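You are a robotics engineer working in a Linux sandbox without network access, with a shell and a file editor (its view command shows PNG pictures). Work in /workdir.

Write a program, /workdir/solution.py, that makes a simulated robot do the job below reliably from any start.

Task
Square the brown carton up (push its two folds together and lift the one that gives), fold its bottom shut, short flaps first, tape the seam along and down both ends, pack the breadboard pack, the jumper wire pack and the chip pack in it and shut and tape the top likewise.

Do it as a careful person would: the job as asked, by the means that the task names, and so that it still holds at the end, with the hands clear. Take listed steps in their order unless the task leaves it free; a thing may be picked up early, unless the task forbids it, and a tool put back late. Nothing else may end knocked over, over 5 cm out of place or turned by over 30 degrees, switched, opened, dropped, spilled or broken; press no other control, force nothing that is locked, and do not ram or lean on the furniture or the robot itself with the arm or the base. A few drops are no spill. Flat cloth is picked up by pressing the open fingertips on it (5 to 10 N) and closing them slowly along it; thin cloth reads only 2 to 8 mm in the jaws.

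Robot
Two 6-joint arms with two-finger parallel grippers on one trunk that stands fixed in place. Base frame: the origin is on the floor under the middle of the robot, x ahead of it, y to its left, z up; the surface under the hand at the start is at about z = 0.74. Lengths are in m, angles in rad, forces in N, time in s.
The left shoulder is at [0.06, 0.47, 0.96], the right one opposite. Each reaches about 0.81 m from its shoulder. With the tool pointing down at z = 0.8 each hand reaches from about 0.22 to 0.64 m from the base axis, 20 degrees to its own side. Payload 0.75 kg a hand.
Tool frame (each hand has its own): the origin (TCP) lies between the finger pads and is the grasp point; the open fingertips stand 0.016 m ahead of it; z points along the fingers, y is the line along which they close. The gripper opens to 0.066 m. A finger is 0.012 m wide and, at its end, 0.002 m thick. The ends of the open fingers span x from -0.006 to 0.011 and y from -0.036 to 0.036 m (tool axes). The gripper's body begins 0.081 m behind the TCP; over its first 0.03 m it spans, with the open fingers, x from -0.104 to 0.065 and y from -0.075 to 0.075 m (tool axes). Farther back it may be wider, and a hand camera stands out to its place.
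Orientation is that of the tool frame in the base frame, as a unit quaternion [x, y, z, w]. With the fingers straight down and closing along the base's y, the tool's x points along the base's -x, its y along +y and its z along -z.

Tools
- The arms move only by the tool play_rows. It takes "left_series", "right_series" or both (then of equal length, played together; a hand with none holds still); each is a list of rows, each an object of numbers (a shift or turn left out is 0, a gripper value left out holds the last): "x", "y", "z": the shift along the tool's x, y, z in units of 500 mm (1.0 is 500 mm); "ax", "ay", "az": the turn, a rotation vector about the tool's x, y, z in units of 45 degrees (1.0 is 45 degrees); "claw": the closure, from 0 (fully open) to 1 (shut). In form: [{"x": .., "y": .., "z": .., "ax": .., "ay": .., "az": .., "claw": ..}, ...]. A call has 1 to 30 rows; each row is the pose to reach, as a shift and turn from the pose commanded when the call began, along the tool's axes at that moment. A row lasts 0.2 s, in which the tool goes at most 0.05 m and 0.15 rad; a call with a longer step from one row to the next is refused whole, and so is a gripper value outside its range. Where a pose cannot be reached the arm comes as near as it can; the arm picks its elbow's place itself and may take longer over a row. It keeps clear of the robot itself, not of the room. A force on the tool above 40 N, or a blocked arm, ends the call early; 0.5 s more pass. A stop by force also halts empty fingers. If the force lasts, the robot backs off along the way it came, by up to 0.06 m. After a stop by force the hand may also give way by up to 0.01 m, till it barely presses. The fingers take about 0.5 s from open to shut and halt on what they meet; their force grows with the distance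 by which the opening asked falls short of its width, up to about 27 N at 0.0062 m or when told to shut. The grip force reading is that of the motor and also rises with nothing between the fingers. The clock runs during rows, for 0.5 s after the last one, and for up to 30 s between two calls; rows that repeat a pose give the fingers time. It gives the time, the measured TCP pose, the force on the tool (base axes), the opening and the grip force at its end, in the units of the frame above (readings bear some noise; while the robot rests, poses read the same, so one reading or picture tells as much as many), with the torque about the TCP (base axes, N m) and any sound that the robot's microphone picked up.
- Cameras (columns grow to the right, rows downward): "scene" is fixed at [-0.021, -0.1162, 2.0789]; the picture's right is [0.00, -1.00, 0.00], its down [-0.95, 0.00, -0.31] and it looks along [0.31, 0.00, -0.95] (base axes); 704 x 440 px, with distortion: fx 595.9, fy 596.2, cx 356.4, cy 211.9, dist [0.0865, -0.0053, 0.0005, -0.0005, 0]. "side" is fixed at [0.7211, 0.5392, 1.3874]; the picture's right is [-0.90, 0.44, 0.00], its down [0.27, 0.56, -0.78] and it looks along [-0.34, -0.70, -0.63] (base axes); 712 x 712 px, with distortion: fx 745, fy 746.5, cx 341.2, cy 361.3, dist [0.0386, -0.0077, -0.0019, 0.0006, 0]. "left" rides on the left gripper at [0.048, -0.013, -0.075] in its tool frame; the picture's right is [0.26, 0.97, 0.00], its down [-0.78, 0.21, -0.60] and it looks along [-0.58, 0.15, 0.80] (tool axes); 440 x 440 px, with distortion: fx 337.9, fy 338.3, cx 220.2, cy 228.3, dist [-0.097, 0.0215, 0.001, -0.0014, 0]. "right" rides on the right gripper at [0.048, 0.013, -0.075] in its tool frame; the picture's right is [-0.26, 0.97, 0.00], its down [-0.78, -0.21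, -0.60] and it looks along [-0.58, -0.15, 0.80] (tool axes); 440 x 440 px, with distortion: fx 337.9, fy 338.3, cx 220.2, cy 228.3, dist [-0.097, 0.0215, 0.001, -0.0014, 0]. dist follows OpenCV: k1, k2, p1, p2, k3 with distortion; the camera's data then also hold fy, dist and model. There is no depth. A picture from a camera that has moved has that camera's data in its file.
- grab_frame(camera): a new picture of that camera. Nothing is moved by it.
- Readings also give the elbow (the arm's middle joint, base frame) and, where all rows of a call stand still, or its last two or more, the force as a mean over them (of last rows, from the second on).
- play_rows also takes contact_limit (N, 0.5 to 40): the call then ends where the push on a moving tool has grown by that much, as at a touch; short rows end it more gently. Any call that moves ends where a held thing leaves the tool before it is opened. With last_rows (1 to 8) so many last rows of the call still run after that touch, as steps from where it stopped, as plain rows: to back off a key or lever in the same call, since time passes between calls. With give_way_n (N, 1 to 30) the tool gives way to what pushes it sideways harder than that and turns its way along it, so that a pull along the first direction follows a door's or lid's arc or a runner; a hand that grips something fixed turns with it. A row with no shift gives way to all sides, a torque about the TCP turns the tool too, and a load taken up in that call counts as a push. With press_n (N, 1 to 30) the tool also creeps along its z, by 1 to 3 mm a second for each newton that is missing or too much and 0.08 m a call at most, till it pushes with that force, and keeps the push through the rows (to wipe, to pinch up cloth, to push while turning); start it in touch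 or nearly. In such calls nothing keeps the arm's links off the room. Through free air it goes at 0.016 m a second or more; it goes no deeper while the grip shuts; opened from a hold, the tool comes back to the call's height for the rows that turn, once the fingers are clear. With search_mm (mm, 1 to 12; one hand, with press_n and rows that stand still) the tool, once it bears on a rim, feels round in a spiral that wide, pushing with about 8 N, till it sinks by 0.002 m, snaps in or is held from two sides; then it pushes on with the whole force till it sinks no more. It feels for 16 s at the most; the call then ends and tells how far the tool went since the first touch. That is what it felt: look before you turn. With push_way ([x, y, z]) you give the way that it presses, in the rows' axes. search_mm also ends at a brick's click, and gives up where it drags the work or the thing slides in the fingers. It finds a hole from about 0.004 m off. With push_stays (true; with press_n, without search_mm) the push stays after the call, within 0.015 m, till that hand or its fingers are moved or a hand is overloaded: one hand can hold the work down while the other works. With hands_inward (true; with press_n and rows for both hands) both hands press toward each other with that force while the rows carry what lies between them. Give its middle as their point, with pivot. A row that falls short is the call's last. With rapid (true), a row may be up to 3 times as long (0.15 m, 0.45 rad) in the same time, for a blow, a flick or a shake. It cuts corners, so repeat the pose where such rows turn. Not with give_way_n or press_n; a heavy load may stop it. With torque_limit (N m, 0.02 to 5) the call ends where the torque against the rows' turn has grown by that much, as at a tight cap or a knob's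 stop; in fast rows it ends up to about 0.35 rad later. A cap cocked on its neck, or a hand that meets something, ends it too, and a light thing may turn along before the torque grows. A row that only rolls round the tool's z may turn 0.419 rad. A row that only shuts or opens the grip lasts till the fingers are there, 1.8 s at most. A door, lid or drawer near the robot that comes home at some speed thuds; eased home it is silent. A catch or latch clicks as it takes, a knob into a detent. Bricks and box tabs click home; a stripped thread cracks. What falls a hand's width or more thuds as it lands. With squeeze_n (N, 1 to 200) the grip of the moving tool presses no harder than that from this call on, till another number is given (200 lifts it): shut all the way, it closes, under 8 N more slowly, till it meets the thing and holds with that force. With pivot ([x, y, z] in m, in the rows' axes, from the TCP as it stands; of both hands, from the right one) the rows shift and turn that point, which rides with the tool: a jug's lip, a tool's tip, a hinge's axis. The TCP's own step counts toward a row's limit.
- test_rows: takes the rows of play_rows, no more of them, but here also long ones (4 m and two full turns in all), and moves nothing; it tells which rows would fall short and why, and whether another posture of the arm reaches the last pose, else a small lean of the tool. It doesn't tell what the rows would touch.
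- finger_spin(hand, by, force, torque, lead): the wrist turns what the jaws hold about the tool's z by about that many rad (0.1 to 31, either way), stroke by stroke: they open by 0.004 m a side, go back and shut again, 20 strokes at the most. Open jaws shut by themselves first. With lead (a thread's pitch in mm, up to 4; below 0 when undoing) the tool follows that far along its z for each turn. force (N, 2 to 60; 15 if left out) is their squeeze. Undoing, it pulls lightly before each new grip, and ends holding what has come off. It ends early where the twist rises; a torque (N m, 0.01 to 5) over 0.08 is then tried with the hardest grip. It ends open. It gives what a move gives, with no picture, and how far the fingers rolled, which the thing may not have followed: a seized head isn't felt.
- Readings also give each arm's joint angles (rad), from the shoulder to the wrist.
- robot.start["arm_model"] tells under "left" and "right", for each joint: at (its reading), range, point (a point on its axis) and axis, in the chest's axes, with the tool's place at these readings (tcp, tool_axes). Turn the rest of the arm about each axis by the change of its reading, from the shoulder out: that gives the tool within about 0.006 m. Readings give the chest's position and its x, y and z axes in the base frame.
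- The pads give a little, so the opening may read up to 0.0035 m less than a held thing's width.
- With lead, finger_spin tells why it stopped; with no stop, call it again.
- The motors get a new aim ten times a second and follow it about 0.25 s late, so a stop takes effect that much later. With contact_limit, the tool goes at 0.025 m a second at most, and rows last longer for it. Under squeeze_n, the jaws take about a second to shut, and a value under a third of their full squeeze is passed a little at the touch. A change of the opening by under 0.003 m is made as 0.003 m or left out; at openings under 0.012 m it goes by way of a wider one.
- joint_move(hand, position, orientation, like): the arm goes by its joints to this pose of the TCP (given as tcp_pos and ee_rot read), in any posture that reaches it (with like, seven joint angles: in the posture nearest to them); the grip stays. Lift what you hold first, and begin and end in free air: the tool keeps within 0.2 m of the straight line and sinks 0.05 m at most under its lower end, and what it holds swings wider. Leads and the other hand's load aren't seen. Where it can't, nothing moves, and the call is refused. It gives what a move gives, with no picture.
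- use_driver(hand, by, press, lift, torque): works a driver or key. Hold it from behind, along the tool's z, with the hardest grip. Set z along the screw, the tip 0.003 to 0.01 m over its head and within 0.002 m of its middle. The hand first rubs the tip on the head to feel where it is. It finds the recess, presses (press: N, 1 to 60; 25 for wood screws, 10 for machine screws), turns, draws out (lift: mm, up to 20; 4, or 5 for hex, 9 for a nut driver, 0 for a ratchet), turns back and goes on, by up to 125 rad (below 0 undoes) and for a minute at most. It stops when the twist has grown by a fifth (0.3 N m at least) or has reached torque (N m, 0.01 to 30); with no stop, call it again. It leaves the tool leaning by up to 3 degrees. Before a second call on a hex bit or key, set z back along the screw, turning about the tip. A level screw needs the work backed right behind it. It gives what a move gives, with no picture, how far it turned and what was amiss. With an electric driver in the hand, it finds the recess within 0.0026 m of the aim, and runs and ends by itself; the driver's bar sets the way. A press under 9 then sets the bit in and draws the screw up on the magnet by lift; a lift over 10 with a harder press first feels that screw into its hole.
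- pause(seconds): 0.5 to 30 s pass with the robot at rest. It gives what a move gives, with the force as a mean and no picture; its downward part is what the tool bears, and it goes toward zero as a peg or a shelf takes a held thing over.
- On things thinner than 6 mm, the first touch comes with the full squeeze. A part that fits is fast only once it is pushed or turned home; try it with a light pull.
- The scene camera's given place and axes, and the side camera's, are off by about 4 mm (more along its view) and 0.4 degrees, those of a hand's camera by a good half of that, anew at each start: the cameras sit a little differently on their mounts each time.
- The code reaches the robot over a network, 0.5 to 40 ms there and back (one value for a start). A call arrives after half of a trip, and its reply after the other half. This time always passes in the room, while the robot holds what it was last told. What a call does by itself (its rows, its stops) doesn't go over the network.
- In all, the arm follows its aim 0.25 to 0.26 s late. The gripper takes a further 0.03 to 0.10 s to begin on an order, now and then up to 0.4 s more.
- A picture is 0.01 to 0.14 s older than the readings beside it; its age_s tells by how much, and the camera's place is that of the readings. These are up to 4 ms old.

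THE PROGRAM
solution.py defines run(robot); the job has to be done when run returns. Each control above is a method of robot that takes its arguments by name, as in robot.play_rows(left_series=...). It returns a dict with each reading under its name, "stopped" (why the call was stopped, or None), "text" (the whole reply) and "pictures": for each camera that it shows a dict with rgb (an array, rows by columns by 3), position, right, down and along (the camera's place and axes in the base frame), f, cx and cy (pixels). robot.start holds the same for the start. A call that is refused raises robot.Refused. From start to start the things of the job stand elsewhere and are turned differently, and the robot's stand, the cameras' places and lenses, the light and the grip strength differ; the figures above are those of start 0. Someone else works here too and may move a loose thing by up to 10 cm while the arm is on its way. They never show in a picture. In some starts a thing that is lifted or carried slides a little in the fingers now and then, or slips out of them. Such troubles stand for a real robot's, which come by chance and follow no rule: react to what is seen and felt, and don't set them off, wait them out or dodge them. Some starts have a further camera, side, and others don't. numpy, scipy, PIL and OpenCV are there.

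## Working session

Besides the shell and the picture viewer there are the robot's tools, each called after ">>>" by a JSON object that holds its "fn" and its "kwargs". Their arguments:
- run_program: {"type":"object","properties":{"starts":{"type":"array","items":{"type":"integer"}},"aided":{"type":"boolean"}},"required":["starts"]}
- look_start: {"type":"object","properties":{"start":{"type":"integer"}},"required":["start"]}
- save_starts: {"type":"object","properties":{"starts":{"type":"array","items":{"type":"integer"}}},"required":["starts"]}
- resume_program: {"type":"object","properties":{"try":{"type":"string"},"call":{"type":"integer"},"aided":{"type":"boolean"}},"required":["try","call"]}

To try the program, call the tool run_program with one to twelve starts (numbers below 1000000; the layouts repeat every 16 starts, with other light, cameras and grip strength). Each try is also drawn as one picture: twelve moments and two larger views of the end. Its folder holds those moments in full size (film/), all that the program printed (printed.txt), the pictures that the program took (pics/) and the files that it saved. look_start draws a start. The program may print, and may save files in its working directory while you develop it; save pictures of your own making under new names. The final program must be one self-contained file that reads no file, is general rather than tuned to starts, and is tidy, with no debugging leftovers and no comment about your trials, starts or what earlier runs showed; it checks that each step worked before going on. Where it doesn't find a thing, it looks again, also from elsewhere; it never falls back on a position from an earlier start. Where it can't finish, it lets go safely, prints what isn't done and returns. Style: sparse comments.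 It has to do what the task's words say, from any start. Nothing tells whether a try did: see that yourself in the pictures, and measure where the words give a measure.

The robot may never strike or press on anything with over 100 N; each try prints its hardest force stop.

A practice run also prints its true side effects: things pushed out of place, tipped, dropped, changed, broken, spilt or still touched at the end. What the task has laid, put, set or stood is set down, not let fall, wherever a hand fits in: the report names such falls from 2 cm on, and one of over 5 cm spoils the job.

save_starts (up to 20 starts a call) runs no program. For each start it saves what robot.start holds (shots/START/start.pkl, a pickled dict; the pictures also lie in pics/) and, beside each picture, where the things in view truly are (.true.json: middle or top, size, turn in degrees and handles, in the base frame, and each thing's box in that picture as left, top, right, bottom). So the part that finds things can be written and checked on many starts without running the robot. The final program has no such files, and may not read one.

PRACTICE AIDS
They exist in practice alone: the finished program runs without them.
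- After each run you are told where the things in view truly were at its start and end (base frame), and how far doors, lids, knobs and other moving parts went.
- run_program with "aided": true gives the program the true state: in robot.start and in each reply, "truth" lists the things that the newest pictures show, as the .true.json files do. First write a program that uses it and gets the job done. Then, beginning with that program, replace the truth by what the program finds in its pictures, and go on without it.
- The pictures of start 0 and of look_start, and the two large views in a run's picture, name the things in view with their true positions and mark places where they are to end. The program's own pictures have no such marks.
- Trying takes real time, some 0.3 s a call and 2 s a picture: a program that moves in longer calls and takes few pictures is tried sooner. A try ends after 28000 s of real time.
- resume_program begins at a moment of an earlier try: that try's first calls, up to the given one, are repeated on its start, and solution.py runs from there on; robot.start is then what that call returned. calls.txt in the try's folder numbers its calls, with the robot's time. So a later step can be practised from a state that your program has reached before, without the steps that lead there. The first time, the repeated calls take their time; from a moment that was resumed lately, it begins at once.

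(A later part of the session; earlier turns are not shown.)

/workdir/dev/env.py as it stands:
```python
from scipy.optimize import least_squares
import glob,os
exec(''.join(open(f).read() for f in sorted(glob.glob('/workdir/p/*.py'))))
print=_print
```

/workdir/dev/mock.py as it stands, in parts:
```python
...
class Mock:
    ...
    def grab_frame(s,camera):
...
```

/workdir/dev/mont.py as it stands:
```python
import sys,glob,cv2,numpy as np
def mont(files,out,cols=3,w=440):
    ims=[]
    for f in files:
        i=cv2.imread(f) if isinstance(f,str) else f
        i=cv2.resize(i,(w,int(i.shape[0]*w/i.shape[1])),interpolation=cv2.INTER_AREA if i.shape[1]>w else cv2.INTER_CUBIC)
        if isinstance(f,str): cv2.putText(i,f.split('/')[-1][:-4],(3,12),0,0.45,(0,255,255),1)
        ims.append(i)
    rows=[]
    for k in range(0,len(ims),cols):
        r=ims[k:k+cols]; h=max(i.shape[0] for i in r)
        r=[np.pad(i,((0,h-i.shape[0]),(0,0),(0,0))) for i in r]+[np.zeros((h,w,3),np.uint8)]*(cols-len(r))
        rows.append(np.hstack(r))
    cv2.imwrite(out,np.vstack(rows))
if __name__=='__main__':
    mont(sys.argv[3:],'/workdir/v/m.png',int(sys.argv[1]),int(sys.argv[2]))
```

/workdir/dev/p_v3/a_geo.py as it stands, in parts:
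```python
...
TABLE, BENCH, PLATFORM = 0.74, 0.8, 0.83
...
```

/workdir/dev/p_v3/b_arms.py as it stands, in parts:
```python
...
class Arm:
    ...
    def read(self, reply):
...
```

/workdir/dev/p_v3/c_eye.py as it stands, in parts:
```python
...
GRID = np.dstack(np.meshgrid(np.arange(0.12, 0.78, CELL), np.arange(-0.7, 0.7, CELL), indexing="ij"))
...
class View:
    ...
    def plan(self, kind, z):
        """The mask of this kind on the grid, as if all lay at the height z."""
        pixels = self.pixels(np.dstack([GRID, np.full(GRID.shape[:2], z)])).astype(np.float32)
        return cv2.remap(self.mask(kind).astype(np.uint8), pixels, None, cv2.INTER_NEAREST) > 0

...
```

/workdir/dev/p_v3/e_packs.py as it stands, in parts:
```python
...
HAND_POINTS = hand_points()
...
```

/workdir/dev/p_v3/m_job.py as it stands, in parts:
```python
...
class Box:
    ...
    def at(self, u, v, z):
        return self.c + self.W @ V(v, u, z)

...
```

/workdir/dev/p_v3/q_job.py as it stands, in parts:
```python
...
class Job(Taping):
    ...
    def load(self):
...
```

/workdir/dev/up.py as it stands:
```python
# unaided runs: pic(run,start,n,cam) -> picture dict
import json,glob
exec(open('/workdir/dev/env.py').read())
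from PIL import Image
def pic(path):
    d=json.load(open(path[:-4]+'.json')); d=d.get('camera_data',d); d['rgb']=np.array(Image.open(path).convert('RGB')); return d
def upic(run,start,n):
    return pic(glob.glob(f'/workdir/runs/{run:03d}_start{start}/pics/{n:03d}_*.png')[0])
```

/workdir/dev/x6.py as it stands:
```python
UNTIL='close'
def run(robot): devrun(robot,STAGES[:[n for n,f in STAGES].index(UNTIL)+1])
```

View /workdir/v/m.png

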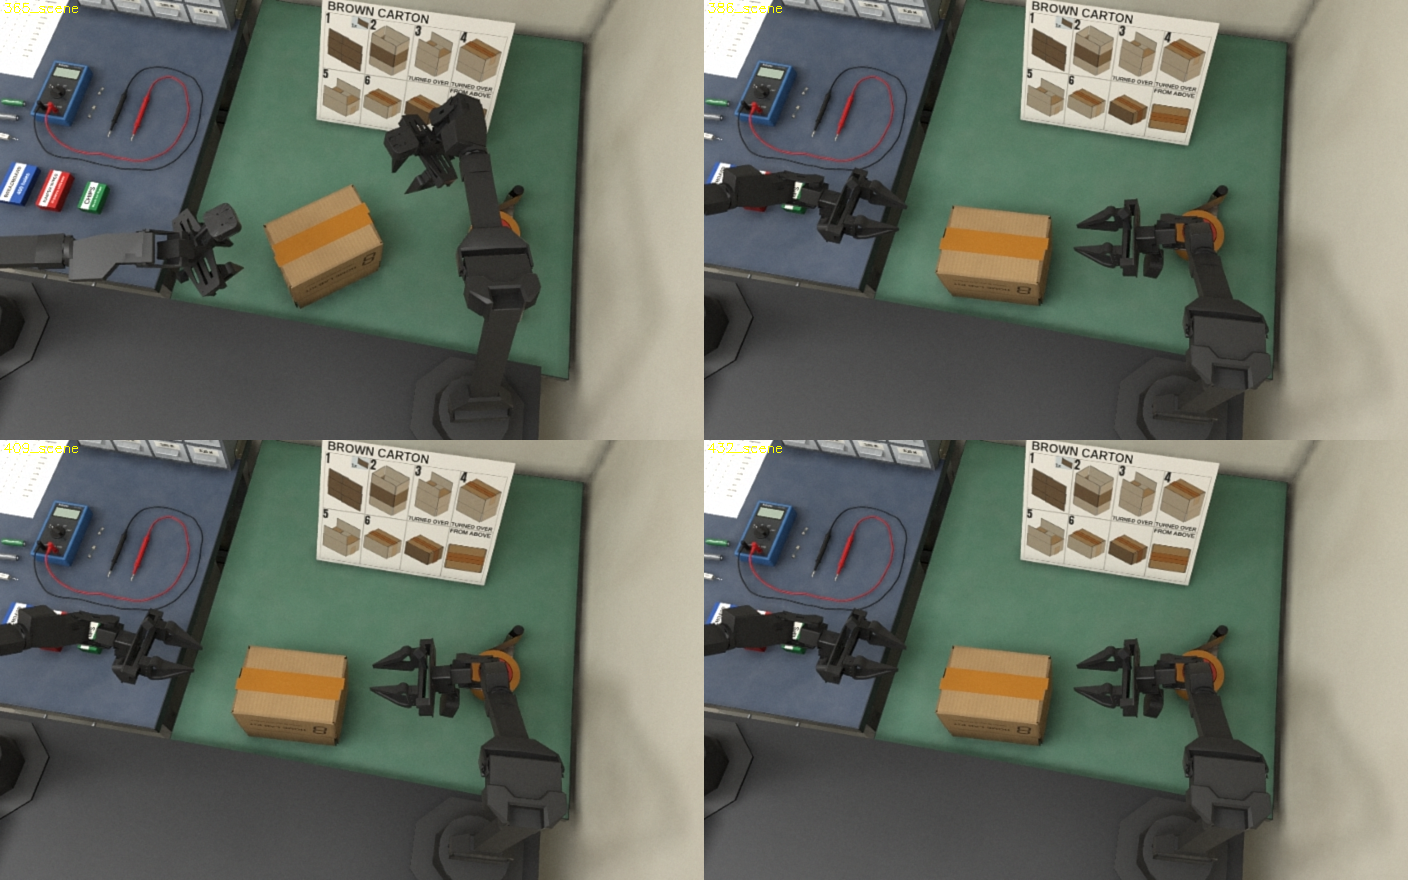

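```bash
cd /workdir && cat p/a_geo.py | sed -n 1,137p; cat p/z_dev.py | head -113; cat dev/x5.py; cat mk
```

```text
import copy
import math
from contextlib import suppress
from functools import partial
from itertools import product

import cv2
import numpy as np
from scipy import ndimage
from scipy.spatial import KDTree
from scipy.spatial.transform import Rotation as Rot

HANDS = ("left", "right")
SIDE = {"left": 1.0, "right": -1.0}
TABLE, BENCH, PLATFORM = 0.74, 0.8, 0.83
DOWN = np.diag([-1.0, 1.0, -1.0])


def V(*a):
    return np.array(a, float)


X, Y, UP = V(1, 0, 0), V(0, 1, 0), V(0, 0, 1)


def unit(v):
    return np.asarray(v, float) / np.linalg.norm(v)


def rv(v):
    return Rot.from_rotvec(v).as_matrix()


def rlog(R):
    return Rot.from_matrix(R).as_rotvec()


def turn(axis, a):
    c, s = math.cos(a), math.sin(a)
    if axis == 0:
        return np.array([[1, 0, 0], [0, c, -s], [0, s, c]])
    if axis == 1:
        return np.array([[c, 0, s], [0, 1, 0], [-s, 0, c]])
    return np.array([[c, -s, 0], [s, c, 0], [0, 0, 1]])


def Rx(deg):
    return turn(0, math.radians(deg))


def Ry(deg):
    return turn(1, math.radians(deg))


def Rz(deg):
    return turn(2, math.radians(deg))


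def cos(deg):
    return math.cos(math.radians(deg))


def sin(deg):
    return math.sin(math.radians(deg))


def tan(deg):
    return math.tan(math.radians(deg))


def frame(z, y):
    z = unit(z)
    y = unit(y - z * np.dot(y, z))
    return np.column_stack([np.cross(y, z), y, z])


def leaning(h, tilt):
    """The hand points down and leans out to its own side."""
    return Rx(-SIDE[h] * tilt) @ DOWN


# Arm kinematics

SHOULDER = {"left": V(0.06, 0.47, 0.96), "right": V(0.06, -0.47, 0.96)}
UPPER, BENT, FORE, HAND, REACH = math.hypot(0.3, 0.06), math.atan2(0.06, 0.3), 0.3, 0.2, 0.599
LIMITS = np.array([[-3.05, 3.05], [-1.81, 1.22], [0.04, 3.1], [-3.05, 3.05], [-1.83, 2.19], [-3.05, 3.05]])
TOOL0 = np.array([[0, 0, 1.0], [0, 1, 0], [-1, 0, 0]])


def joints_of(reply, h):
    q, s = reply[h + "_joint angles"], -SIDE[h]
    return V(s * q[0], q[1], q[3], s * q[4], q[5], s * q[6])


def chain(h, q):
    """The joints' axes, points on them, and the tool's pose."""
    R1 = turn(2, q[0])
    elbow = SHOULDER[h] + R1 @ turn(1, q[1]) @ V(0.06, 0, 0.3)
    R3 = R1 @ turn(1, q[1] + q[2] - math.pi / 2)
    wrist = elbow + R3[:, 0] * FORE
    R4 = R3 @ turn(0, q[3])
    R = R4 @ turn(1, q[4]) @ turn(0, q[5]) @ TOOL0
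    axes = np.array([UP, R1[:, 1], R1[:, 1], R3[:, 0], R4[:, 1], R[:, 2]])
    points = np.array([SHOULDER[h], SHOULDER[h], elbow, wrist, wrist, wrist])
    return axes, points, wrist + R[:, 2] * HAND, R


def fk(h, q):
    return chain(h, q)[2:]


def postures(h, p, R):
    w = p - R[:, 2] * HAND - SHOULDER[h]
    r, d = math.hypot(w[0], w[1]), np.linalg.norm(w)
    if not 0.1 < d < UPPER + FORE - 1e-4:
        return []
    q1 = math.atan2(w[1], w[0])
    q2 = math.atan2(r, w[2]) - math.acos((UPPER ** 2 + d * d - FORE ** 2) / (2 * UPPER * d)) - BENT
    q3 = math.acos((d * d - UPPER ** 2 - FORE ** 2) / (2 * UPPER * FORE)) + BENT
    M = (turn(2, q1) @ turn(1, q2 + q3 - math.pi / 2)).T @ R @ TOOL0.T
    return [V(q1, q2, q3, math.atan2(s * M[1, 0], -s * M[2, 0]), s * math.acos(np.clip(M[0, 0], -1, 1)),
              math.atan2(s * M[0, 1], s * M[0, 2])) for s in (1, -1)]


def ik(h, p, R, near):
    return min(postures(h, p, R), key=lambda q: np.abs(q - near).sum(), default=None)


def posture(h, p, R, bend=1):
    """The joint angles for a pose, with the wrist bent to the given side."""
    return next((q for q in postures(h, p, R) if q[4] * bend > 0), None)


def margin(q):
    return -9.0 if q is None else float(min((q - LIMITS[:, 0]).min(), (LIMITS[:, 1] - q).min()))


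import pickle as _pk, base64 as _b64, zlib as _z
np.set_printoptions(precision=4, suppress=True, linewidth=150)
LOG = []; MARKS = {}
def ff(v, k=1): return ','.join(f'{x*k:.0f}' for x in v)
class Done(Exception): pass
class Spy:
    def __init__(s, robot, n=0): s.r = robot; s.start = robot.start; s.Refused = robot.Refused; s.n = n; s.truth = robot.start.get('truth', []); s.job = None; s.last = robot.start
    def __getattr__(s, name):
        def call(**kw):
            r = getattr(s.r, name)(**kw); s.n += 1
            if 'truth' in r: s.truth = r['truth']
            if name == 'grab_frame': LOG.append(('pic', s.n, kw['camera'], {k: v for k, v in s.last.items() if k not in ('pictures', 'text')}, r['pictures'][kw['camera']], r.get('truth')))
            elif name != 'test_rows':
                s.last = r
                LOG.append(('move', {h: s.job.arm[h].cmd for h in HANDS}, {k: v for k, v in r.items() if k != 'pictures'}, s.n, {h: (a.at, a.R, a.tip) for h, a in s.job.arm.items()}))
                s.job.take(r); mark(s.job, str(s.n))
                if r.get('heard'): print(r['heard'].replace('rip', '~').replace(', ', ''), end='')
                if r['stopped']: print(f'STOP@{s.n}', r['stopped'][:70])
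                for l in r.get('text', '').split('\n'):
                    if l and not l.startswith(('time_s', 'left_', 'right_', 'left joints', 'right joints', 'heard:', 'chest', 'stops so', 'stopped')): print(f'NOTE@{s.n}', l[:140])
            return r
        return call
def truth(J, cam=None):
    if cam: J.robot.grab_frame(camera=cam if cam != 'side' or 'side' in J.robot.start['pictures'] else 'scene')
    return {t['name'].replace('brown carton ', ''): t for t in J.robot.truth}
def tell(J, tag='', cam=None, hands=(), gun=False):
    T = truth(J, cam); s = f'<{tag}@{J.robot.n}> '
    for n, t in sorted(T.items()):
        k = ''.join(w[0] for w in n.split())
        if 'now' in t and (k == 'lw' or (k[-1] == 'f' and abs(t['now']) > 1.9) or (k == 'rw' and 'left wall' not in T)): s += f"{k}={t['now']:.0f} "
    for n in ('brown carton', 'red tape gun')[:1 + gun]:
        if n in T: s += f"| {ff(T[n]['centre'], 1000)} y{T[n].get('yaw'):.0f} t{T[n].get('tilt')} "
    for h in hands: a = J.arm[h]; s += f'| {h[0].upper()} {ff(a.pos, 1000)} e {ff(a.pos - a.at, 1000)} P {ff(a.push)} '
    print(s); return T
def gtell(J, box, u, z, lean):
    T = truth(J); g = T.get('red tape gun'); R = J.right; s = f'<{u*1e3:.0f},{z*1e3:.0f},{lean}@{J.robot.n}>'; b = T.get('brown carton')
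    if g and g['centre'][2] > 0.78:
        from scipy.optimize import least_squares
        c = V(*g['centre']); hd = V(*g['handles'][0]) - c; R0 = R.axes @ GUN_TOOL.T; y = math.radians(g['yaw'])
        def res(x):
            G = rv(x) @ R0
            return np.r_[(G @ V(-0.0935, -0.0175, 0) - hd) / 0.0005, (math.degrees(math.acos(np.clip(G[2, 2], -1, 1))) - g['tilt']) / 0.4, (G[1, 0] * math.cos(y) - G[0, 0] * math.sin(y)) / 0.01, x / 0.2]
        G = rv(least_squares(res, np.zeros(3)).x) @ R0
        s += ' ro ' + ff(box.W.T @ (c + G @ V(0.141, -0.05, 0) - box.at(0, 0, 0.002)), 1e3) + ' sl ' + ff(np.degrees(rlog(R0.T @ G)))
    s += f' e {ff(box.W.T @ (R.pos - R.at), 1e3)} P {ff(box.W.T @ R.push)} w{R.width*1e4-200:.0f}'
    if b and truebox(T) is not None: t = truebox(T); s += f' | {ff(box.W.T @ (t[:3] - box.c), 1e3)} {t[3]:.0f}'
    print(s)
def truebox(T):
    t = T.get('brown carton')
    if not t or t['centre'][2] < 0.77: return None
    yaw = wrapped(t['yaw'] + 90); up = t['centre'][2] < 0.83
    sh = T.get('left wall', T.get('right wall', {'now': 88}))['now']
    return np.r_[V(*t['centre']) + Rz(yaw) @ V(0.072 * (-1 if up else 1), -0.07 * cos(sh), 0) + UP * HIGH / 2, yaw]
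OUT = []; _print = print
def print(*a, end='\n'):
    OUT.append(' '.join(map(str, a)) + end)
    if 'Mock' in globals() and not (str(a[0])[:1] == '<' and ',' in str(a[0])[:8] or str(a[0])[:1] == '~'): _print(*a, end=end)
def after(name, f):
    old = getattr(Job, name)
    def new(J, *a, **k):
        r = old(J, *a, **k); f(J, r, *a); return r
    setattr(Job, name, new)
def _exam(J, b, *a):
    T = truth(J); t = T.get('brown carton'); tb = truebox(T) if b.end != 'side' else t and V(*t['centre'], t['yaw'] + 90)
    print(f'[{b.end}]', ff(b.c[:2], 1e3), f'y{b.yaw:.0f} s{b.shear:.0f}', ff(getattr(b, 'flaps', ())), 'T' + ''.join('.#'[int(t)] for t in getattr(b, 'tape', ())), 'err', tb is not None and ff((V(*b.c[:2], b.yaw) - tb[[0, 1, 3]]) * (1e3, 1e3, 1)), end=' '); tell(J)
def _pick(J, r, name, *a):
    t = truth(J).get(name); L = J.left; p = J.things[name]
    print(f'<pick@{J.robot.n}>', name[:4], ff(p.middle, 1e3), int(p.yaw), r and ff(J.carried[1][:2]), r and t and (ff(L.axes.T @ (V(*t['centre']) - L.tcp), 1e3), t['tilt']))
after('examine', _exam); after('pick', _pick); after('pop', lambda J, *a: tell(J, 'pop', hands=HANDS))
after('roll', lambda J, r, *a: gtell(J, *a[:4])); after('drag', lambda J, r, m: print('drag', len(m), J.robot.n))
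after('calibrate', lambda J, r: print('cal', *[ff(np.degrees(a.offsets)) for a in J.arm.values()]))
after('find_roller', lambda J, r: print('roller', ff(J.roller - ROLLER, 1e3)))
_retreat = Job.retreat
def retreat(J, *a):
    import sys, traceback; e = sys.exc_info()[1] or sys.last_value
    print(f'!!@{J.robot.n}', str(e)[:70], e and [(f.name, f.lineno) for f in traceback.extract_tb(e.__traceback__)[1:] if f.name not in ('new', 'go', 'steer', 'play')]); _retreat(J, *a)
Job.retreat = retreat
def _init(e, *a): import sys; Exception.__init__(e, *a); sys.last_value = e
Trouble.__init__ = _init
import sys; sys.last_value = None
def _gun(J, g, *a):
    t = truth(J).get('red tape gun'); e = ''
    if t: e = f"true {ff(t['centre'], 1e3)} y{t['yaw']:.0f} t{t['tilt']} err {g and ff((g.c - g.W @ V(.0367, .0113 * cos(g.tilt), 0) - t['centre'])[:2], 1e3)}"
    print(f'<gun@{J.robot.n}>', g and (ff(g.c[:2], 1e3), f'y{g.yaw:.0f} s{g.tilt}'), e)
after('find_gun', _gun); after('nudge_gun', lambda J, *a: print('nudged', J.robot.n)); after('move_gun', lambda J, *a: print('moved', J.robot.n)); after('turn_gun', lambda J, *a: print('turned', J.robot.n))
STAGES = [(n, (lambda J, f=f: getattr(J, f.__name__)())) for n, (_, f) in zip('cal park square stand short close flip load short2 close2'.split(), STEPS)]
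import io as _io
class _P(_pk.Pickler):
    def persistent_id(s, o): return o.__name__ if isinstance(o, type) and globals().get(o.__name__) is o and o.__module__ == Done.__module__ else None
class _U(_pk.Unpickler):
    def persistent_load(s, n): return globals()[n]
def mark(J, name):
    f = _io.BytesIO(); _P(f).dump({k: v for k, v in J.__dict__.items() if k not in ('robot',)} | {'reply': {k: v for k, v in getattr(J, 'reply', {}).items() if k != 'pictures'}})
    MARKS[name] = (J.robot.n, f.getvalue())
def devrun(robot, stages):
    spy = Spy(robot, RESUME[1] if RESUME else 0)
    if RESUME:
        J = Job.__new__(Job); J.__dict__.update(_U(_io.BytesIO(_z.decompress(_b64.b64decode(RESUME[2])))).load()); J.robot = spy
        names = [s[0] for s in stages]; stages = stages[names.index(RESUME[0]):]
    else: J = Job(spy)
    spy.job = J
    try:
        for name, f in stages:
            print('==', name, spy.n); mark(J, name); f(J)
        mark(J, 'end')
    except Done: print('gave up')
    except Exception as e:
        import traceback; print('EXC', repr(e)[:200], [(f.name, f.lineno) for f in traceback.extract_tb(e.__traceback__)[1:]], 'call', spy.n)
    finally:
        open('dev.txt', 'w').write(''.join(OUT)); 'Mock' in globals() or _print(*[l[:150] for l in ''.join(OUT).splitlines() if '!!' in l or 'EXC' in l or 'NOTE' in l][:8], sep='\n')
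        _pk.dump(LOG, open('log.pkl', 'wb')); _pk.dump(MARKS, open('marks.pkl', 'wb'))
def DBG(fits, cost, errors):
    f = sorted(fits, key=cost); print('   ', *[f"{ff(x.flaps) or int(x.shear)}:{cost(x):.0f}" for x in f[:4]], f'n{len(errors(f[0]))} {(np.abs(errors(f[0])) < 3).mean():.2f}')
UNTIL='close2'
def run(robot): devrun(robot,STAGES[:[n for n,f in STAGES].index(UNTIL)+1])
#!/usr/bin/env python3
# mk EXPERIMENT.py [RUN MARK [AS]]: build a dev solution.py, optionally resuming at a mark of a run
import sys,glob,pickle,base64,zlib
a=sys.argv[1:]; res=None
if len(a)>1:
    exec(open('/workdir/dev/rp.py').read()); R=rp(a[1]); n,st=pickle.load(open(R+'/marks.pkl','rb'))[a[2]]
    res=(a[-1],n,base64.b64encode(zlib.compress(st)).decode()); print('resume',R.split('/')[-1],n)
s=''.join(open(f).read() for f in sorted(glob.glob('/workdir/p/*.py')))+f'RESUME={res!r}\n'+open(a[0]).read()
open('/workdir/solution.py','w').write(s)
```

```bash
cd /workdir && cat > /tmp/f.py <<'EOF'
import glob,pickle,numpy as np,re
exec(open('/workdir/dev/env.py').read())
for f in sorted(glob.glob('runs/08[3-9]*/log.pkl')+glob.glob('runs/09*/log.pkl')+glob.glob('runs/10*/log.pkl')):
    try: L=pickle.load(open(f,'rb'))
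    except Exception as e: continue
    out=[]
    st=int(f.split('start')[1].split('/')[0])
    for e in L:
        if e[0]!='move': continue
        r=e[2]; at,R,tip=e[4]['left']
        if R[2,2]>0.2 and at[2]<0.89 and R[1,2]<-0.9:
            w=at-R[:,2]*0.214
            out.append(f"{w[1]*1e3:.0f}/{w[2]*1e3:.0f}:{r['left_contact_force'][2]:.0f}")
    if out: print(f.split('/')[1],st%16,' '.join(out[:14]))
EOF
python3 /tmp/f.py; python3 - <<'EOF'
exec(open('/workdir/dev/up.py').read())
for st in range(80,90):
    v=View(upic(107,st,0) if False else pic(f'/workdir/runs/107_start{st}/pics/003_scene.png')) if 0 else None
EOF
sed -n 1,110p p/c_eye.py
```

```text
# Seeing: things are told by their tint (log red/green, log blue/green) and placed by their outline against the table

TINT = {"table": V(-0.24, -0.28), "bench": V(-0.04, 0.07), "card": V(0.27, -0.45), "roll": V(0.45, -0.9),
        "red": V(0.8, -0.25), "blue": V(-0.4, 0.35), "green": V(-0.7, -0.6)}
RANGE = {"table": ((-0.42, -0.45), (-0.1, -0.12)), "bench": ((-0.15, -0.04), (0.04, 0.19)),
         "card": ((0.17, -0.7), (0.42, -0.33)), "roll": ((0.33, -2), (0.75, -0.74)),
         "red": ((0.7, -0.6), (3, 0.2)), "blue": ((-2, 0.24), (-0.2, 2)), "green": ((-3, -2), (-0.55, -0.42))}
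CUBE = np.array([[a, b, c] for a in (-0.5, 0.5) for b in (-0.5, 0.5) for c in (-0.5, 0.5)])
CELL, BLEED = 0.002, 0.3
GRID = np.dstack(np.meshgrid(np.arange(0.12, 0.78, CELL), np.arange(-0.7, 0.7, CELL), indexing="ij"))
ON_TABLE, ON_BENCH = np.abs(GRID[..., 1] + 0.04) < 0.28, (GRID[..., 1] > 0.22) & (GRID[..., 0] < 0.53)


def grown(mask, n):
    return cv2.dilate(mask.astype(np.uint8), cv2.getStructuringElement(cv2.MORPH_ELLIPSE, (2 * n + 1, 2 * n + 1))) > 0


class View:
    def __init__(self, picture, cast=None):
        self.p = V(*picture["position"])
        self.R = Rot.from_matrix(np.column_stack([picture[k] for k in ("right", "down", "along")])).as_matrix()
        self.f = picture["f"]
        self.K = np.array([[self.f, 0, picture["cx"]], [0, picture.get("fy", self.f), picture["cy"]], [0, 0, 1]])
        self.dist = V(*picture.get("dist", [0] * 5))
        self.rgb = cv2.GaussianBlur(np.asarray(picture["rgb"], np.float32), (0, 0), 0.7) + 4
        self.tint = np.log(self.rgb[..., ::2] / self.rgb[..., 1:2])
        cast = self.likely_cast() if cast is None else cast
        self.tint -= cast
        table = self.mask("table")
        more = np.median(self.tint[table], 0) - TINT["table"] if table.mean() > 0.08 else 0.0
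        self.tint, self.cast = self.tint - more, cast + more

    def likely_cast(self):
        """The colour cast under which most of the table's area looks like table or card."""
        spots = GRID[ON_TABLE & (np.abs(GRID[..., 0] - 0.42) < 0.2)][::13]
        pixels = self.pixels(np.c_[spots, np.full(len(spots), TABLE)]).astype(int)[:, ::-1]
        tints = KDTree(self.tint[tuple(pixels[((pixels >= 0) & (pixels < self.tint.shape[:2])).all(1)].T)])
        casts = np.array(list(product(np.arange(-0.4, 0.41, 0.02), repeat=2)))
        table, card = (tints.query_ball_point(casts + TINT[kind], 0.07, return_length=True) for kind in ("table", "card"))
        return casts[np.argmax(np.sqrt(table) + np.sqrt(card))]

    def moved(self, R, shift):
        """The same picture, with the camera turned about its middle and shifted."""
        view = copy.copy(self)
        view.R, view.p = R @ self.R, self.p + shift
        return view

    def mask(self, kind):
        low, high = RANGE[kind]
        mask = ndimage.binary_opening(((self.tint > low) & (self.tint < high)).all(-1), np.ones((2, 2)))
        if kind == "bench" and mask.any():
            # White labels have the bench's tint.
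            return mask & ~grown(self.rgb[..., 1] > 1.7 * np.median(self.rgb[mask][:, 1]), 2)
        return mask

    def ideal(self, pixels):
        """Pixels as directions (x, y, 1) in the camera's axes."""
        if not len(pixels):
            return np.zeros((0, 2))
        return cv2.undistortPoints(np.asarray(pixels, float).reshape(-1, 1, 2), self.K, self.dist).reshape(-1, 2)

    def flat(self, points):
        local = (points - self.p) @ self.R
        return local[..., :2] / np.maximum(local[..., 2:], 0.02)

    def pixels(self, points):
        xy = self.flat(points)
        r2 = np.minimum((xy ** 2).sum(-1, keepdims=True), 1.5)
        return xy * (1 + self.dist[0] * r2 + self.dist[1] * r2 ** 2) * np.diag(self.K)[:2] + self.K[:2, 2]

    def plan(self, kind, z):
        """The mask of this kind on the grid, as if all lay at the height z."""
        pixels = self.pixels(np.dstack([GRID, np.full(GRID.shape[:2], z)])).astype(np.float32)
        return cv2.remap(self.mask(kind).astype(np.uint8), pixels, None, cv2.INTER_NEAREST) > 0

    def outline(self, kind, ground="table"):
        way = TINT[kind] - TINT[ground]
        level = (self.tint - TINT[ground]) @ way / (way @ way) - 0.5
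        both = grown(self.mask(kind), 2) & grown(self.mask(ground), 2)
        found = []
        for dx, dy in ((1, 0), (0, 1)):
            ahead = np.roll(level, (-dy, -dx), (0, 1))
            y, x = np.nonzero((both & (level * ahead < 0))[:-1, :-1])
            part = level[y, x] / (level[y, x] - ahead[y, x])
            found.append(np.c_[x + dx * part, y + dy * part])
        return self.ideal(np.vstack(found))

    def gaps(self, outline, parts):
        """How far, in pixels, each point of an outline lies outside a model made of convex parts."""
        gaps = np.full(len(outline), 9.0)
        for corners in self.flat(parts):
            hull = corners[cv2.convexHull(corners.astype(np.float32), returnPoints=False)[:, 0]]
            sides = np.roll(hull, -1, 0) - hull
            normals = sides[:, ::-1] * (1, -1) / (np.hypot(*sides.T)[:, None] + 1e-12)
            gaps = np.minimum(gaps, (normals @ outline.T - (normals * hull).sum(1)[:, None]).max(0))
        return gaps * self.f - BLEED

    def traced(self, corners, outline):
        """The share of a convex part's edge along which the outline runs."""
        hull = cv2.convexHull(self.flat(corners).astype(np.float32))[:, 0]
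        sides = np.roll(hull, -1, 0) - hull
        edge = np.vstack([p + side * np.linspace(0, 1, 1 + min(int(np.hypot(*side) * self.f / 2), 300), False)[:, None]
                          for p, side in zip(hull, sides)])
        shown = (np.abs(edge * self.f) < self.K[:2, 2]).all(1).mean()
        near = max(2 / self.f, 0.002 / np.linalg.norm(corners.mean(0) - self.p))
        return (KDTree(outline).query(edge)[0] < near).mean() / max(shown, 0.7) if len(outline) else 0.0

    def fills(self, corners, kind):
```

```bash
cd /workdir && ls runs/*/log.pkl | wc -l; cat > /tmp/f.py <<'EOF'
import glob,pickle,numpy as np,re
exec(open('/workdir/dev/up.py').read())
for f in sorted(glob.glob('runs/08[3-9]*/log.pkl')+glob.glob('runs/09*/log.pkl')+glob.glob('runs/10*/log.pkl')):
    try: L=pickle.load(open(f,'rb'))
    except Exception as e: print(f,e); continue
    out=[]
    st=int(f.split('start')[1].split('/')[0])
    for e in L:
        if e[0]!='move': continue
        r=e[2]; at,R,tip=e[4]['left']
        if R[2,0]>0.8 and at[2]<0.9 and R[1,2]<-0.9:
            P=at+(HAND_POINTS-tip)@R.T; low=P[P[:,2]<0.815]
            out.append(f"{at[1]*1e3:.0f}/{P[:,2].min()*1e3:.0f}/{low[:,1].max()*1e3 if len(low) else 0:.0f}:{r['left_contact_force'][1]:.0f},{r['left_contact_force'][2]:.0f}")
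    if out: print(f.split('/')[1],st%16,' '.join(out[:9]))
for st in list(range(200,216)):
    v=View(pic(f'/workdir/shots/{st}/pics/000_scene.png')) if glob.glob(f'/workdir/shots/{st}/pics/000_scene.png') else None
    if v is None: print(glob.glob(f'/workdir/shots/{st}/pics/*')[:3]); break
    m=v.plan('bench',BENCH)&(GRID[...,0]>0.25)&(GRID[...,0]<0.55)&(GRID[...,1]>0.1)
    m=ndimage.binary_opening(m,np.ones((5,5)))
    print(st%16,np.percentile(GRID[m][:,1],0.5).round(3),end='; ')
EOF
python3 /tmp/f.py
```

```text
126
083_start33 1 24/817/0:9,1 24/805/198:10,2 38/807/206:-2,-1 54/799/233:1,2 36/799/215:1,0 24/799/203:4,2 24/799/203:-0,-2 24/799/203:2,-2 24/799/203:11,0
083_start34 2 24/817/0:8,0 24/805/198:12,4 38/809/199:-2,-2 55/799/233:1,2 37/799/215:1,1 25/799/203:6,2 25/799/203:0,-2 25/799/203:2,-2 25/799/203:9,-2
083_start35 3 24/817/0:8,-1 24/805/198:10,3 37/809/198:-2,-1 52/799/231:1,2 34/799/213:1,1 22/799/201:10,4 22/799/201:0,0 22/799/201:2,-3 22/799/201:9,-1
083_start36 4 24/817/0:9,0 24/805/198:12,4 39/810/193:-3,-2 53/799/231:2,1 35/799/214:2,2 23/799/202:6,4 23/799/202:-0,-0 23/799/202:6,-0 23/799/202:10,1
083_start45 13 24/817/0:9,1 24/805/198:9,2 38/808/199:-2,-2 55/799/234:2,1 38/799/216:1,1 26/799/204:5,1 26/799/204:2,-0 26/799/204:4,-1 26/799/204:8,-1
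083_start46 14 24/817/0:6,0 24/805/198:8,0 37/808/198:-2,-2 56/799/234:1,1 38/799/216:1,0 26/799/204:6,2 26/799/204:0,-2 26/799/204:2,-1 26/799/204:6,-1
085_start37 5 24/817/0:7,0 24/805/198:10,4 38/809/198:-2,-2 53/799/231:2,1 35/799/213:1,1 23/799/201:5,2 23/799/201:-0,-1 23/799/201:2,-1 23/799/201:7,-2
085_start38 6 24/817/0:7,1 24/805/198:10,2 40/809/194:-2,-2 56/799/235:1,2 38/799/217:1,0 26/799/205:8,3 26/799/205:0,-1 26/799/205:4,-0 26/799/205:8,0
085_start39 7 24/817/0:6,1 24/805/198:11,3 39/807/207:-2,-2
085_start40 8 24/817/0:10,-0 24/805/198:11,2 39/809/199:-2,-2
085_start41 9 24/817/0:9,1 24/805/198:11,2 39/809/193:-2,-2
085_start42 10 24/817/0:10,0 24/805/198:10,3 39/809/200:-3,-2 54/799/232:1,1 36/799/214:2,1 24/799/202:11,5 24/799/202:0,-0 24/799/202:3,-1 24/799/202:8,-2
087_start43 11 24/817/0:7,1 24/805/198:9,2 39/807/206:-1,-2 55/799/233:1,2 37/799/215:0,1 25/799/203:6,2 25/799/203:1,-1 25/799/203:5,-1 25/799/203:9,0
087_start44 12 24/817/0:6,-0 24/805/198:9,4 38/809/199:-2,-2 55/799/234:2,2 37/799/216:1,1 25/799/204:7,2 25/799/204:2,-1 25/799/204:4,-1 25/799/204:10,0
087_start47 15 24/817/0:7,2 24/805/198:10,1 38/807/206:-2,-3 54/799/233:1,2 36/799/215:2,2 24/799/203:7,3 24/799/203:0,-0 24/799/203:2,-1 24/799/203:8,-0
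087_start48 0 24/817/0:8,1 24/805/198:12,2 39/807/207:-2,-2 54/799/233:0,2 36/799/215:2,0 24/799/203:7,3 24/799/203:-0,-2 24/799/203:5,-3 24/799/203:9,-2
087_start49 1 24/817/0:6,1 24/805/198:8,3 38/807/206:-2,-2 53/799/231:2,1 35/799/213:0,2 23/799/201:5,3 23/799/201:0,-1 23/799/201:3,-0 23/799/201:5,-0
087_start50 2 24/817/0:8,1 24/805/198:11,5 39/811/186:-2,-2 53/799/231:1,1 35/799/213:1,1 23/799/201:7,3 23/799/201:1,-2 23/799/201:3,-2 23/799/201:9,-3
088_start51 3 24/817/0:8,1 24/805/198:9,1 38/807/206:-2,-3 54/799/232:2,2 36/799/214:2,1 24/799/202:7,4 24/799/202:1,-1 24/799/202:3,-1 24/799/202:9,0
088_start52 4 24/817/0:9,1 24/805/198:11,4 38/809/192:-2,-3 54/799/232:1,2 36/799/214:1,2 24/799/202:7,2 24/799/202:1,-2 24/799/202:2,-2 24/799/202:7,-2
088_start53 5 24/817/0:6,0 24/805/198:10,2 38/808/199:-1,-2 56/799/234:0,2 38/799/217:1,2 26/799/205:9,3 26/799/205:2,-1 26/799/205:3,-1 26/799/205:7,1
088_start54 6 24/817/0:6,1 24/805/198:12,4 41/810/194:-2,-3 53/799/232:1,0 35/799/214:2,1 23/799/202:10,4 23/799/202:0,-2 23/799/202:6,-2 23/799/202:8,-0
088_start55 7 24/817/0:11,2 24/805/198:11,2 39/809/199:-2,-3 57/799/235:1,2 39/799/217:2,1 27/799/205:6,2 27/799/205:0,-1 27/799/205:3,-2 27/799/205:7,-0
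088_start56 8 24/817/0:7,1 24/805/198:11,3 38/807/206:-2,-2 53/799/232:0,1 35/799/214:1,2 23/799/202:6,2 23/799/202:1,-1 23/799/202:4,-2 23/799/202:9,-0
103_start72 8 24/817/0:6,1 24/805/198:10,4 38/810/191:-1,-2 57/799/235:1,1 39/799/217:1,1 27/799/205:5,2 27/799/205:2,-0 27/799/205:3,-1 27/799/205:6,-1
8 0.254; 9 0.262; 10 0.254; 11 0.248; 12 0.244; 13 0.204; 14 0.24; 15 0.198; 0 0.25; 1 0.208; 2 0.208; 3 0.256; 4 0.254; 5 0.246; 6 0.264; 7 0.206; 
```

```bash
cd /workdir && sed "s/UNTIL='close2'/UNTIL='flip'/" dev/x5.py > dev/x6.py && ./mk dev/x6.py
```

```text
(no output)
```

>>> {"fn": "run_program", "kwargs": {"starts": [82], "aided": true}}

```text
start 82: the program ran to its end; ended at 565 s after 386 calls; force stops 0; side effects: none; picture: runs/108_start82/film.png
truly, at the start (base frame, m): brown carton middle [0.365, -0.16, 0.742], turned -90.0 degrees; breadboard pack middle [0.525, 0.026, 0.75], turned -21.0 degrees; brown carton inside top [0.32, -0.16, 0.813], turned -90.0 degrees; jumper wire pack middle [0.411, 0.013, 0.753], turned -95.0 degrees; chip pack middle [0.282, -0.017, 0.752], turned -14.0 degrees; brown carton left wall middle [0.365, -0.13, 0.748], turned to 2.0 degrees (shut 90.0, open 0.0); brown carton back wall middle [0.365, -0.3, 0.751], turned to 178.0 degrees (shut 90.0, open 0.0); brown carton left bottom flap middle [0.283, -0.13, 0.748], turned to 0.0 degrees (shut 90.0, open 0.0); brown carton back top flap middle [0.451, -0.3, 0.751], turned to 0.0 degrees (shut 90.0, open 0.0); red tape gun middle [0.414, -0.511, 0.769], turned 10.0 degrees; brown carton left top flap middle [0.447, -0.13, 0.748], turned to 0.0 degrees (shut 90.0, open 0.0); brown carton back bottom flap middle [0.279, -0.3, 0.751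], turned to 0.0 degrees (shut 90.0, open 0.0); brown carton front bottom flap middle [0.279, -0.16, 0.742], turned to 0.0 degrees (shut 90.0, open 0.0); brown carton front top flap middle [0.451, -0.16, 0.742], turned to 0.0 degrees (shut 90.0, open 0.0); red meter lead middle [0.57, 0.358, 0.806]; black meter lead middle [0.576, 0.356, 0.806]
truly, at the end (base frame, m): brown carton middle [0.438, -0.082, 0.792], turned -92.0 degrees; breadboard pack middle [0.376, 0.562, 0.81], turned -1.0 degrees; brown carton inside top [0.366, -0.079, 0.748], turned -92.0 degrees; jumper wire pack middle [0.377, 0.477, 0.813], turned -1.0 degrees; chip pack middle [0.376, 0.39, 0.812], turned -1.0 degrees; brown carton left top flap middle [0.37, 0.02, 0.875], turned to 1.3 degrees (shut 90.0, open 0.0); brown carton right top flap middle [0.363, -0.182, 0.875], turned to 1.5 degrees (shut 90.0, open 0.0); red tape gun middle [0.421, -0.514, 0.769], turned 9.0 degrees; brown carton left wall middle [0.37, 0.02, 0.792], turned to 88.3 degrees (shut 90.0, open 0.0); brown carton right wall middle [0.362, -0.183, 0.792], turned to 88.3 degrees (shut 90.0, open 0.0); brown carton back top flap middle [0.295, -0.081, 0.879], turned to 0.7 degrees (shut 90.0, open 0.0); red meter lead middle [0.57, 0.358, 0.806]; black meter lead middle [0.576, 0.356, 0.806]; brown carton front top flap middle [0.438, -0.082, 0.879], turned to 0.5 degrees (shut 90.0, open 0.0); brown carton left bottom flap middle [0.37, -0.015, 0.745], turned to 89.7 degrees (shut 90.0, open 0.0); brown carton back wall middle [0.294, -0.081, 0.792], turned to 91.7 degrees (shut 90.0, open 0.0)
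truly, parts that move: brown carton left wall turns from 90 (shut) to 0 (open) degrees: 2 at the start, 2 to 135 on the way, 88.3 at the end; brown carton back wall turns from 90 (shut) to 0 (open) degrees: 178 at the start, 45 to 178 on the way, 91.7 at the end; brown carton left bottom flap turns from 90 (shut) to 0 (open) degrees: 0 at the start, 0 to 134.6 on the way, 89.7 at the end; brown carton back top flap turns from 90 (shut) to 0 (open) degrees: 0 at the start, -0.7 to 5.2 on the way, 0.7 at the end; brown carton left top flap turns from 90 (shut) to 0 (open) degrees: 0 at the start, 0 to 3 on the way, 1.3 at the end; brown carton back bottom flap turns from 90 (shut) to 0 (open) degrees: 0 at the start, -0.8 to 90.4 on the way, 90 at the end; brown carton front bottom flap turns from 90 (shut) to 0 (open) degrees: 0 at the start, -0.6 to 90.3 on the way, 90.1 at the end; brown carton front top flap turns from 90 (shut) to 0 (open) degrees: 0 at the start, -2.9 to 6.8 on the way, 0.5 at the end
```

```bash
cd /workdir && sed -i "s#sorted(glob.glob('runs/08\[3-9\]\*/log.pkl')+glob.glob('runs/09\*/log.pkl')+glob.glob('runs/10\*/log.pkl'))#sorted(glob.glob('runs/'+__import__('sys').argv[1]+'*/log.pkl'))#; /^for st in list/,\$d" /tmp/f.py && python3 /tmp/f.py 108; grep -v "^~*<-\?[0-9]\|^snap" runs/108_start82/dev.txt | cut -c1-150; sed -n 350,358p runs/107_start82/calls.txt; cat > solution.py <<'EOF'
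def run(robot):
    s = robot.start
    print(s["stopped"], s["left_tcp_pos"], s["left_ee_rot"], s["left_contact_force"], s["left_torque"], s["right_tcp_pos"], s["right_contact_force"])
    for c in ("scene", "side", "left"):
        try: robot.grab_frame(camera=c)
        except robot.Refused: pass
EOF
```

```text
108_start82 2 24/817/0:7,1 24/805/198:11,4 38/811/184:-2,-2 54/799/232:0,1 36/799/214:0,1 24/799/202:6,2 24/799/202:1,-1 24/799/202:6,-1 24/799/202:9,-2
== cal 0
cal 2,-0,-0,-7,-2,-2 0,-0,-0,0,2,-3
== park 46
<pick@63> chip 281,-18,752 166 180,0 ('-3,2,5', 0)
<pick@80> jump 410,13,753 84 180,-12 ('2,1,9', 1)
<pick@96> brea 525,25,750 159 180,-24 ('7,3,11', 1)
== square 104
drag 2 113
<pop@144> lw=29 | 341,-51,743 y-89 t1 | L 337,49,750 e 1,-1,1 P 0,-11,0 | R 344,-274,816 e 0,0,0 P -1,12,-1 
[side] 344,-77 y2 s81  T err -2,-0,1 <@168> lw=81 | 346,-77,742 y-89 t0 
== stand 168
[bottom] 344,-80 y0 s90 1,1,1,2 T.............. err -3,1,0 <@195> lw=89 | 275,-80,861 y-90 t90 
== short 195
[bottom] 339,-74 y-0 s93 1,70,2,78 T.............. err -3,2,-0 <@214> lbf=68 lw=87 rbf=67 | 270,-72,861 y-90 t90 
== close 214
[bottom] 344,-135 y37 s92 90,90,90,90 T.............. err -4,1,0 <@253> bbf=90 btf=5 fbf=90 ftf=-2 lbf=90 lw=88 rbf=90 | 290,-178,861 y-53 t90 
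<gun@259> ('448,-495', 'y10 s0') true 414,-511,769 y10 t0 err -0,-2
roller 0,-0,-0
[bottom] 344,-137 y37 s94 89,90,90,90 T############## err -2,-1,-0 <@324> bbf=90 fbf=90 lbf=90 lw=88 rbf=90 | 288,-178,861 y-53 t90 
<gun@330> ('455,-499', 'y10 s0') true 421,-514,769 y9 t0 err -0,-2
== flip 331
[bottom] 347,-80 y1 s91 91,90,85,90 T############## err -2,0,0 <@352> bbf=90 fbf=90 lbf=90 lw=88 rbf=90 | 277,-79,861 y-89 t90 
[top] 365,-81 y-3 s88 2,2,1,3 T.............. err -1,1,-1 <@386> lbf=90 lw=88 | 438,-82,792 y-92 t90 
350 524.6 s play_rows
351 524.6 s grab_frame
352 530.0 s play_rows
353 530.0 s grab_frame
354 531.6 s play_rows
355 532.5 s play_rows
356 533.8 s play_rows
357 535.1 s play_rows
358 536.2 s play_rows
```

>>> {"fn": "resume_program", "kwargs": {"try": "107_start82", "call": 354, "aided": true}}

```text
start 82: the program ran to its end; ended at 532 s after 3 calls; force stops 0; side effects: none; picture: runs/109_start82/film.png
truly, at the start (base frame, m): brown carton middle [0.365, -0.16, 0.742], turned -90.0 degrees; breadboard pack middle [0.525, 0.026, 0.75], turned -21.0 degrees; brown carton inside top [0.32, -0.16, 0.813], turned -90.0 degrees; jumper wire pack middle [0.411, 0.013, 0.753], turned -95.0 degrees; chip pack middle [0.282, -0.017, 0.752], turned -14.0 degrees; brown carton left wall middle [0.365, -0.13, 0.748], turned to 2.0 degrees (shut 90.0, open 0.0); brown carton back wall middle [0.365, -0.3, 0.751], turned to 178.0 degrees (shut 90.0, open 0.0); brown carton left bottom flap middle [0.283, -0.13, 0.748], turned to 0.0 degrees (shut 90.0, open 0.0); brown carton back top flap middle [0.451, -0.3, 0.751], turned to 0.0 degrees (shut 90.0, open 0.0); red tape gun middle [0.414, -0.511, 0.769], turned 10.0 degrees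; brown carton left top flap middle [0.447, -0.13, 0.748], turned to 0.0 degrees (shut 90.0, open 0.0); brown carton back bottom flap middle [0.279, -0.3, 0.751], turned to 0.0 degrees (shut 90.0, open 0.0); brown carton front bottom flap middle [0.279, -0.16, 0.742], turned to 0.0 degrees (shut 90.0, open 0.0); brown carton front top flap middle [0.451, -0.16, 0.742], turned to 0.0 degrees (shut 90.0, open 0.0); red meter lead middle [0.57, 0.358, 0.806]; black meter lead middle [0.576, 0.356, 0.806]
truly, at the end (base frame, m): brown carton middle [0.238, -0.081, 0.861], turned -87.0 degrees; breadboard pack middle [0.378, 0.561, 0.81], turned -1.0 degrees; brown carton inside top [0.31, -0.077, 0.906], turned -87.0 degrees; jumper wire pack middle [0.375, 0.475, 0.813], turned 0.0 degrees; chip pack middle [0.374, 0.389, 0.812], turned 0.0 degrees; brown carton right wall middle [0.316, -0.181, 0.861], turned to 87.5 degrees (shut 90.0, open 0.0); brown carton left wall middle [0.304, 0.022, 0.861], turned to 87.5 degrees (shut 90.0, open 0.0); brown carton right bottom flap middle [0.315, -0.146, 0.908], turned to 89.9 degrees (shut 90.0, open 0.0); brown carton left bottom flap middle [0.305, -0.014, 0.908], turned to 89.9 degrees (shut 90.0, open 0.0); brown carton right top flap middle [0.316, -0.181, 0.779], turned to -0.0 degrees (shut 90.0, open 0.0); brown carton left top flap middle [0.304, 0.022, 0.779], turned to 0.0 degrees (shut 90.0, open 0.0); brown carton back bottom flap middle [0.346, -0.08, 0.912], turned to 90.2 degrees (shut 90.0, open 0.0); brown carton front bottom flap middle [0.274, -0.079, 0.912], turned to 90.2 degrees (shut 90.0, open 0.0); brown carton back wall middle [0.382, -0.078, 0.861], turned to 92.5 degrees (shut 90.0, open 0.0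); brown carton front top flap middle [0.239, -0.081, 0.775], turned to 1.2 degrees (shut 90.0, open 0.0); red tape gun middle [0.423, -0.515, 0.769], turned 9.0 degrees
truly, parts that move: brown carton left wall turns from 90 (shut) to 0 (open) degrees: 2 at the start, 2 to 135 on the way, 87.5 at the end; brown carton back wall turns from 90 (shut) to 0 (open) degrees: 178 at the start, 45 to 178 on the way, 92.5 at the end; brown carton left bottom flap turns from 90 (shut) to 0 (open) degrees: 0 at the start, 0 to 135.3 on the way, 89.9 at the end; brown carton back top flap turns from 90 (shut) to 0 (open) degrees: 0 at the start, -0.9 to 3.7 on the way, 0.6 at the end; brown carton left top flap turns from 90 (shut) to 0 (open) degrees: 0 at the start, 0 to 0 on the way, 0 at the end; brown carton back bottom flap turns from 90 (shut) to 0 (open) degrees: 0 at the start, -0.8 to 90.4 on the way, 90.2 at the end; brown carton front bottom flap turns from 90 (shut) to 0 (open) degrees: 0 at the start, -0.5 to 90.4 on the way, 90.2 at the end; brown carton front top flap turns from 90 (shut) to 0 (open) degrees: 0 at the start, -1.3 to 6.5 on the way, 1.2 at the end
None [0.2704, 0.0588, 0.8743] [0.576, -0.552, 0.339, 0.499] [-1.2, 2.4, 2.9] [0.31, 0.01, 0.02] [0.3183, -0.2284, 0.875] [-1.2, -0.1, 1.4]
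```

```bash
cd /workdir && ls runs/109_start82/pics; python3 dev/mont.py 2 704 runs/109_start82/pics/*[1-9]_scene.png runs/109_start82/pics/*[1-9]_side.png
```

```text
399_scene.json
399_scene.png
400_side.json
400_side.png
401_left.json
401_left.png[ WARN:0@0.013] global loadsave.cpp:275 findDecoder imread_('runs/109_start82/pics/*[1-9]_side.png'): can't open/read file: check file path/integrity
Traceback (most recent call last):
  File "/workdir/dev/mont.py", line 16, in <module>
    mont(sys.argv[3:],'/workdir/v/m.png',int(sys.argv[1]),int(sys.argv[2]))
    ~~~~^^^^^^^^^^^^^^^^^^^^^^^^^^^^^^^^^^^^^^^^^^^^^^^^^^^^^^^^^^^^^^^^^^^
  File "/workdir/dev/mont.py", line 6, in mont
    i=cv2.resize(i,(w,int(i.shape[0]*w/i.shape[1])),interpolation=cv2.INTER_AREA if i.shape[1]>w else cv2.INTER_CUBIC)
                          ^^^^^^^
AttributeError: 'NoneType' object has no attribute 'shape'
```

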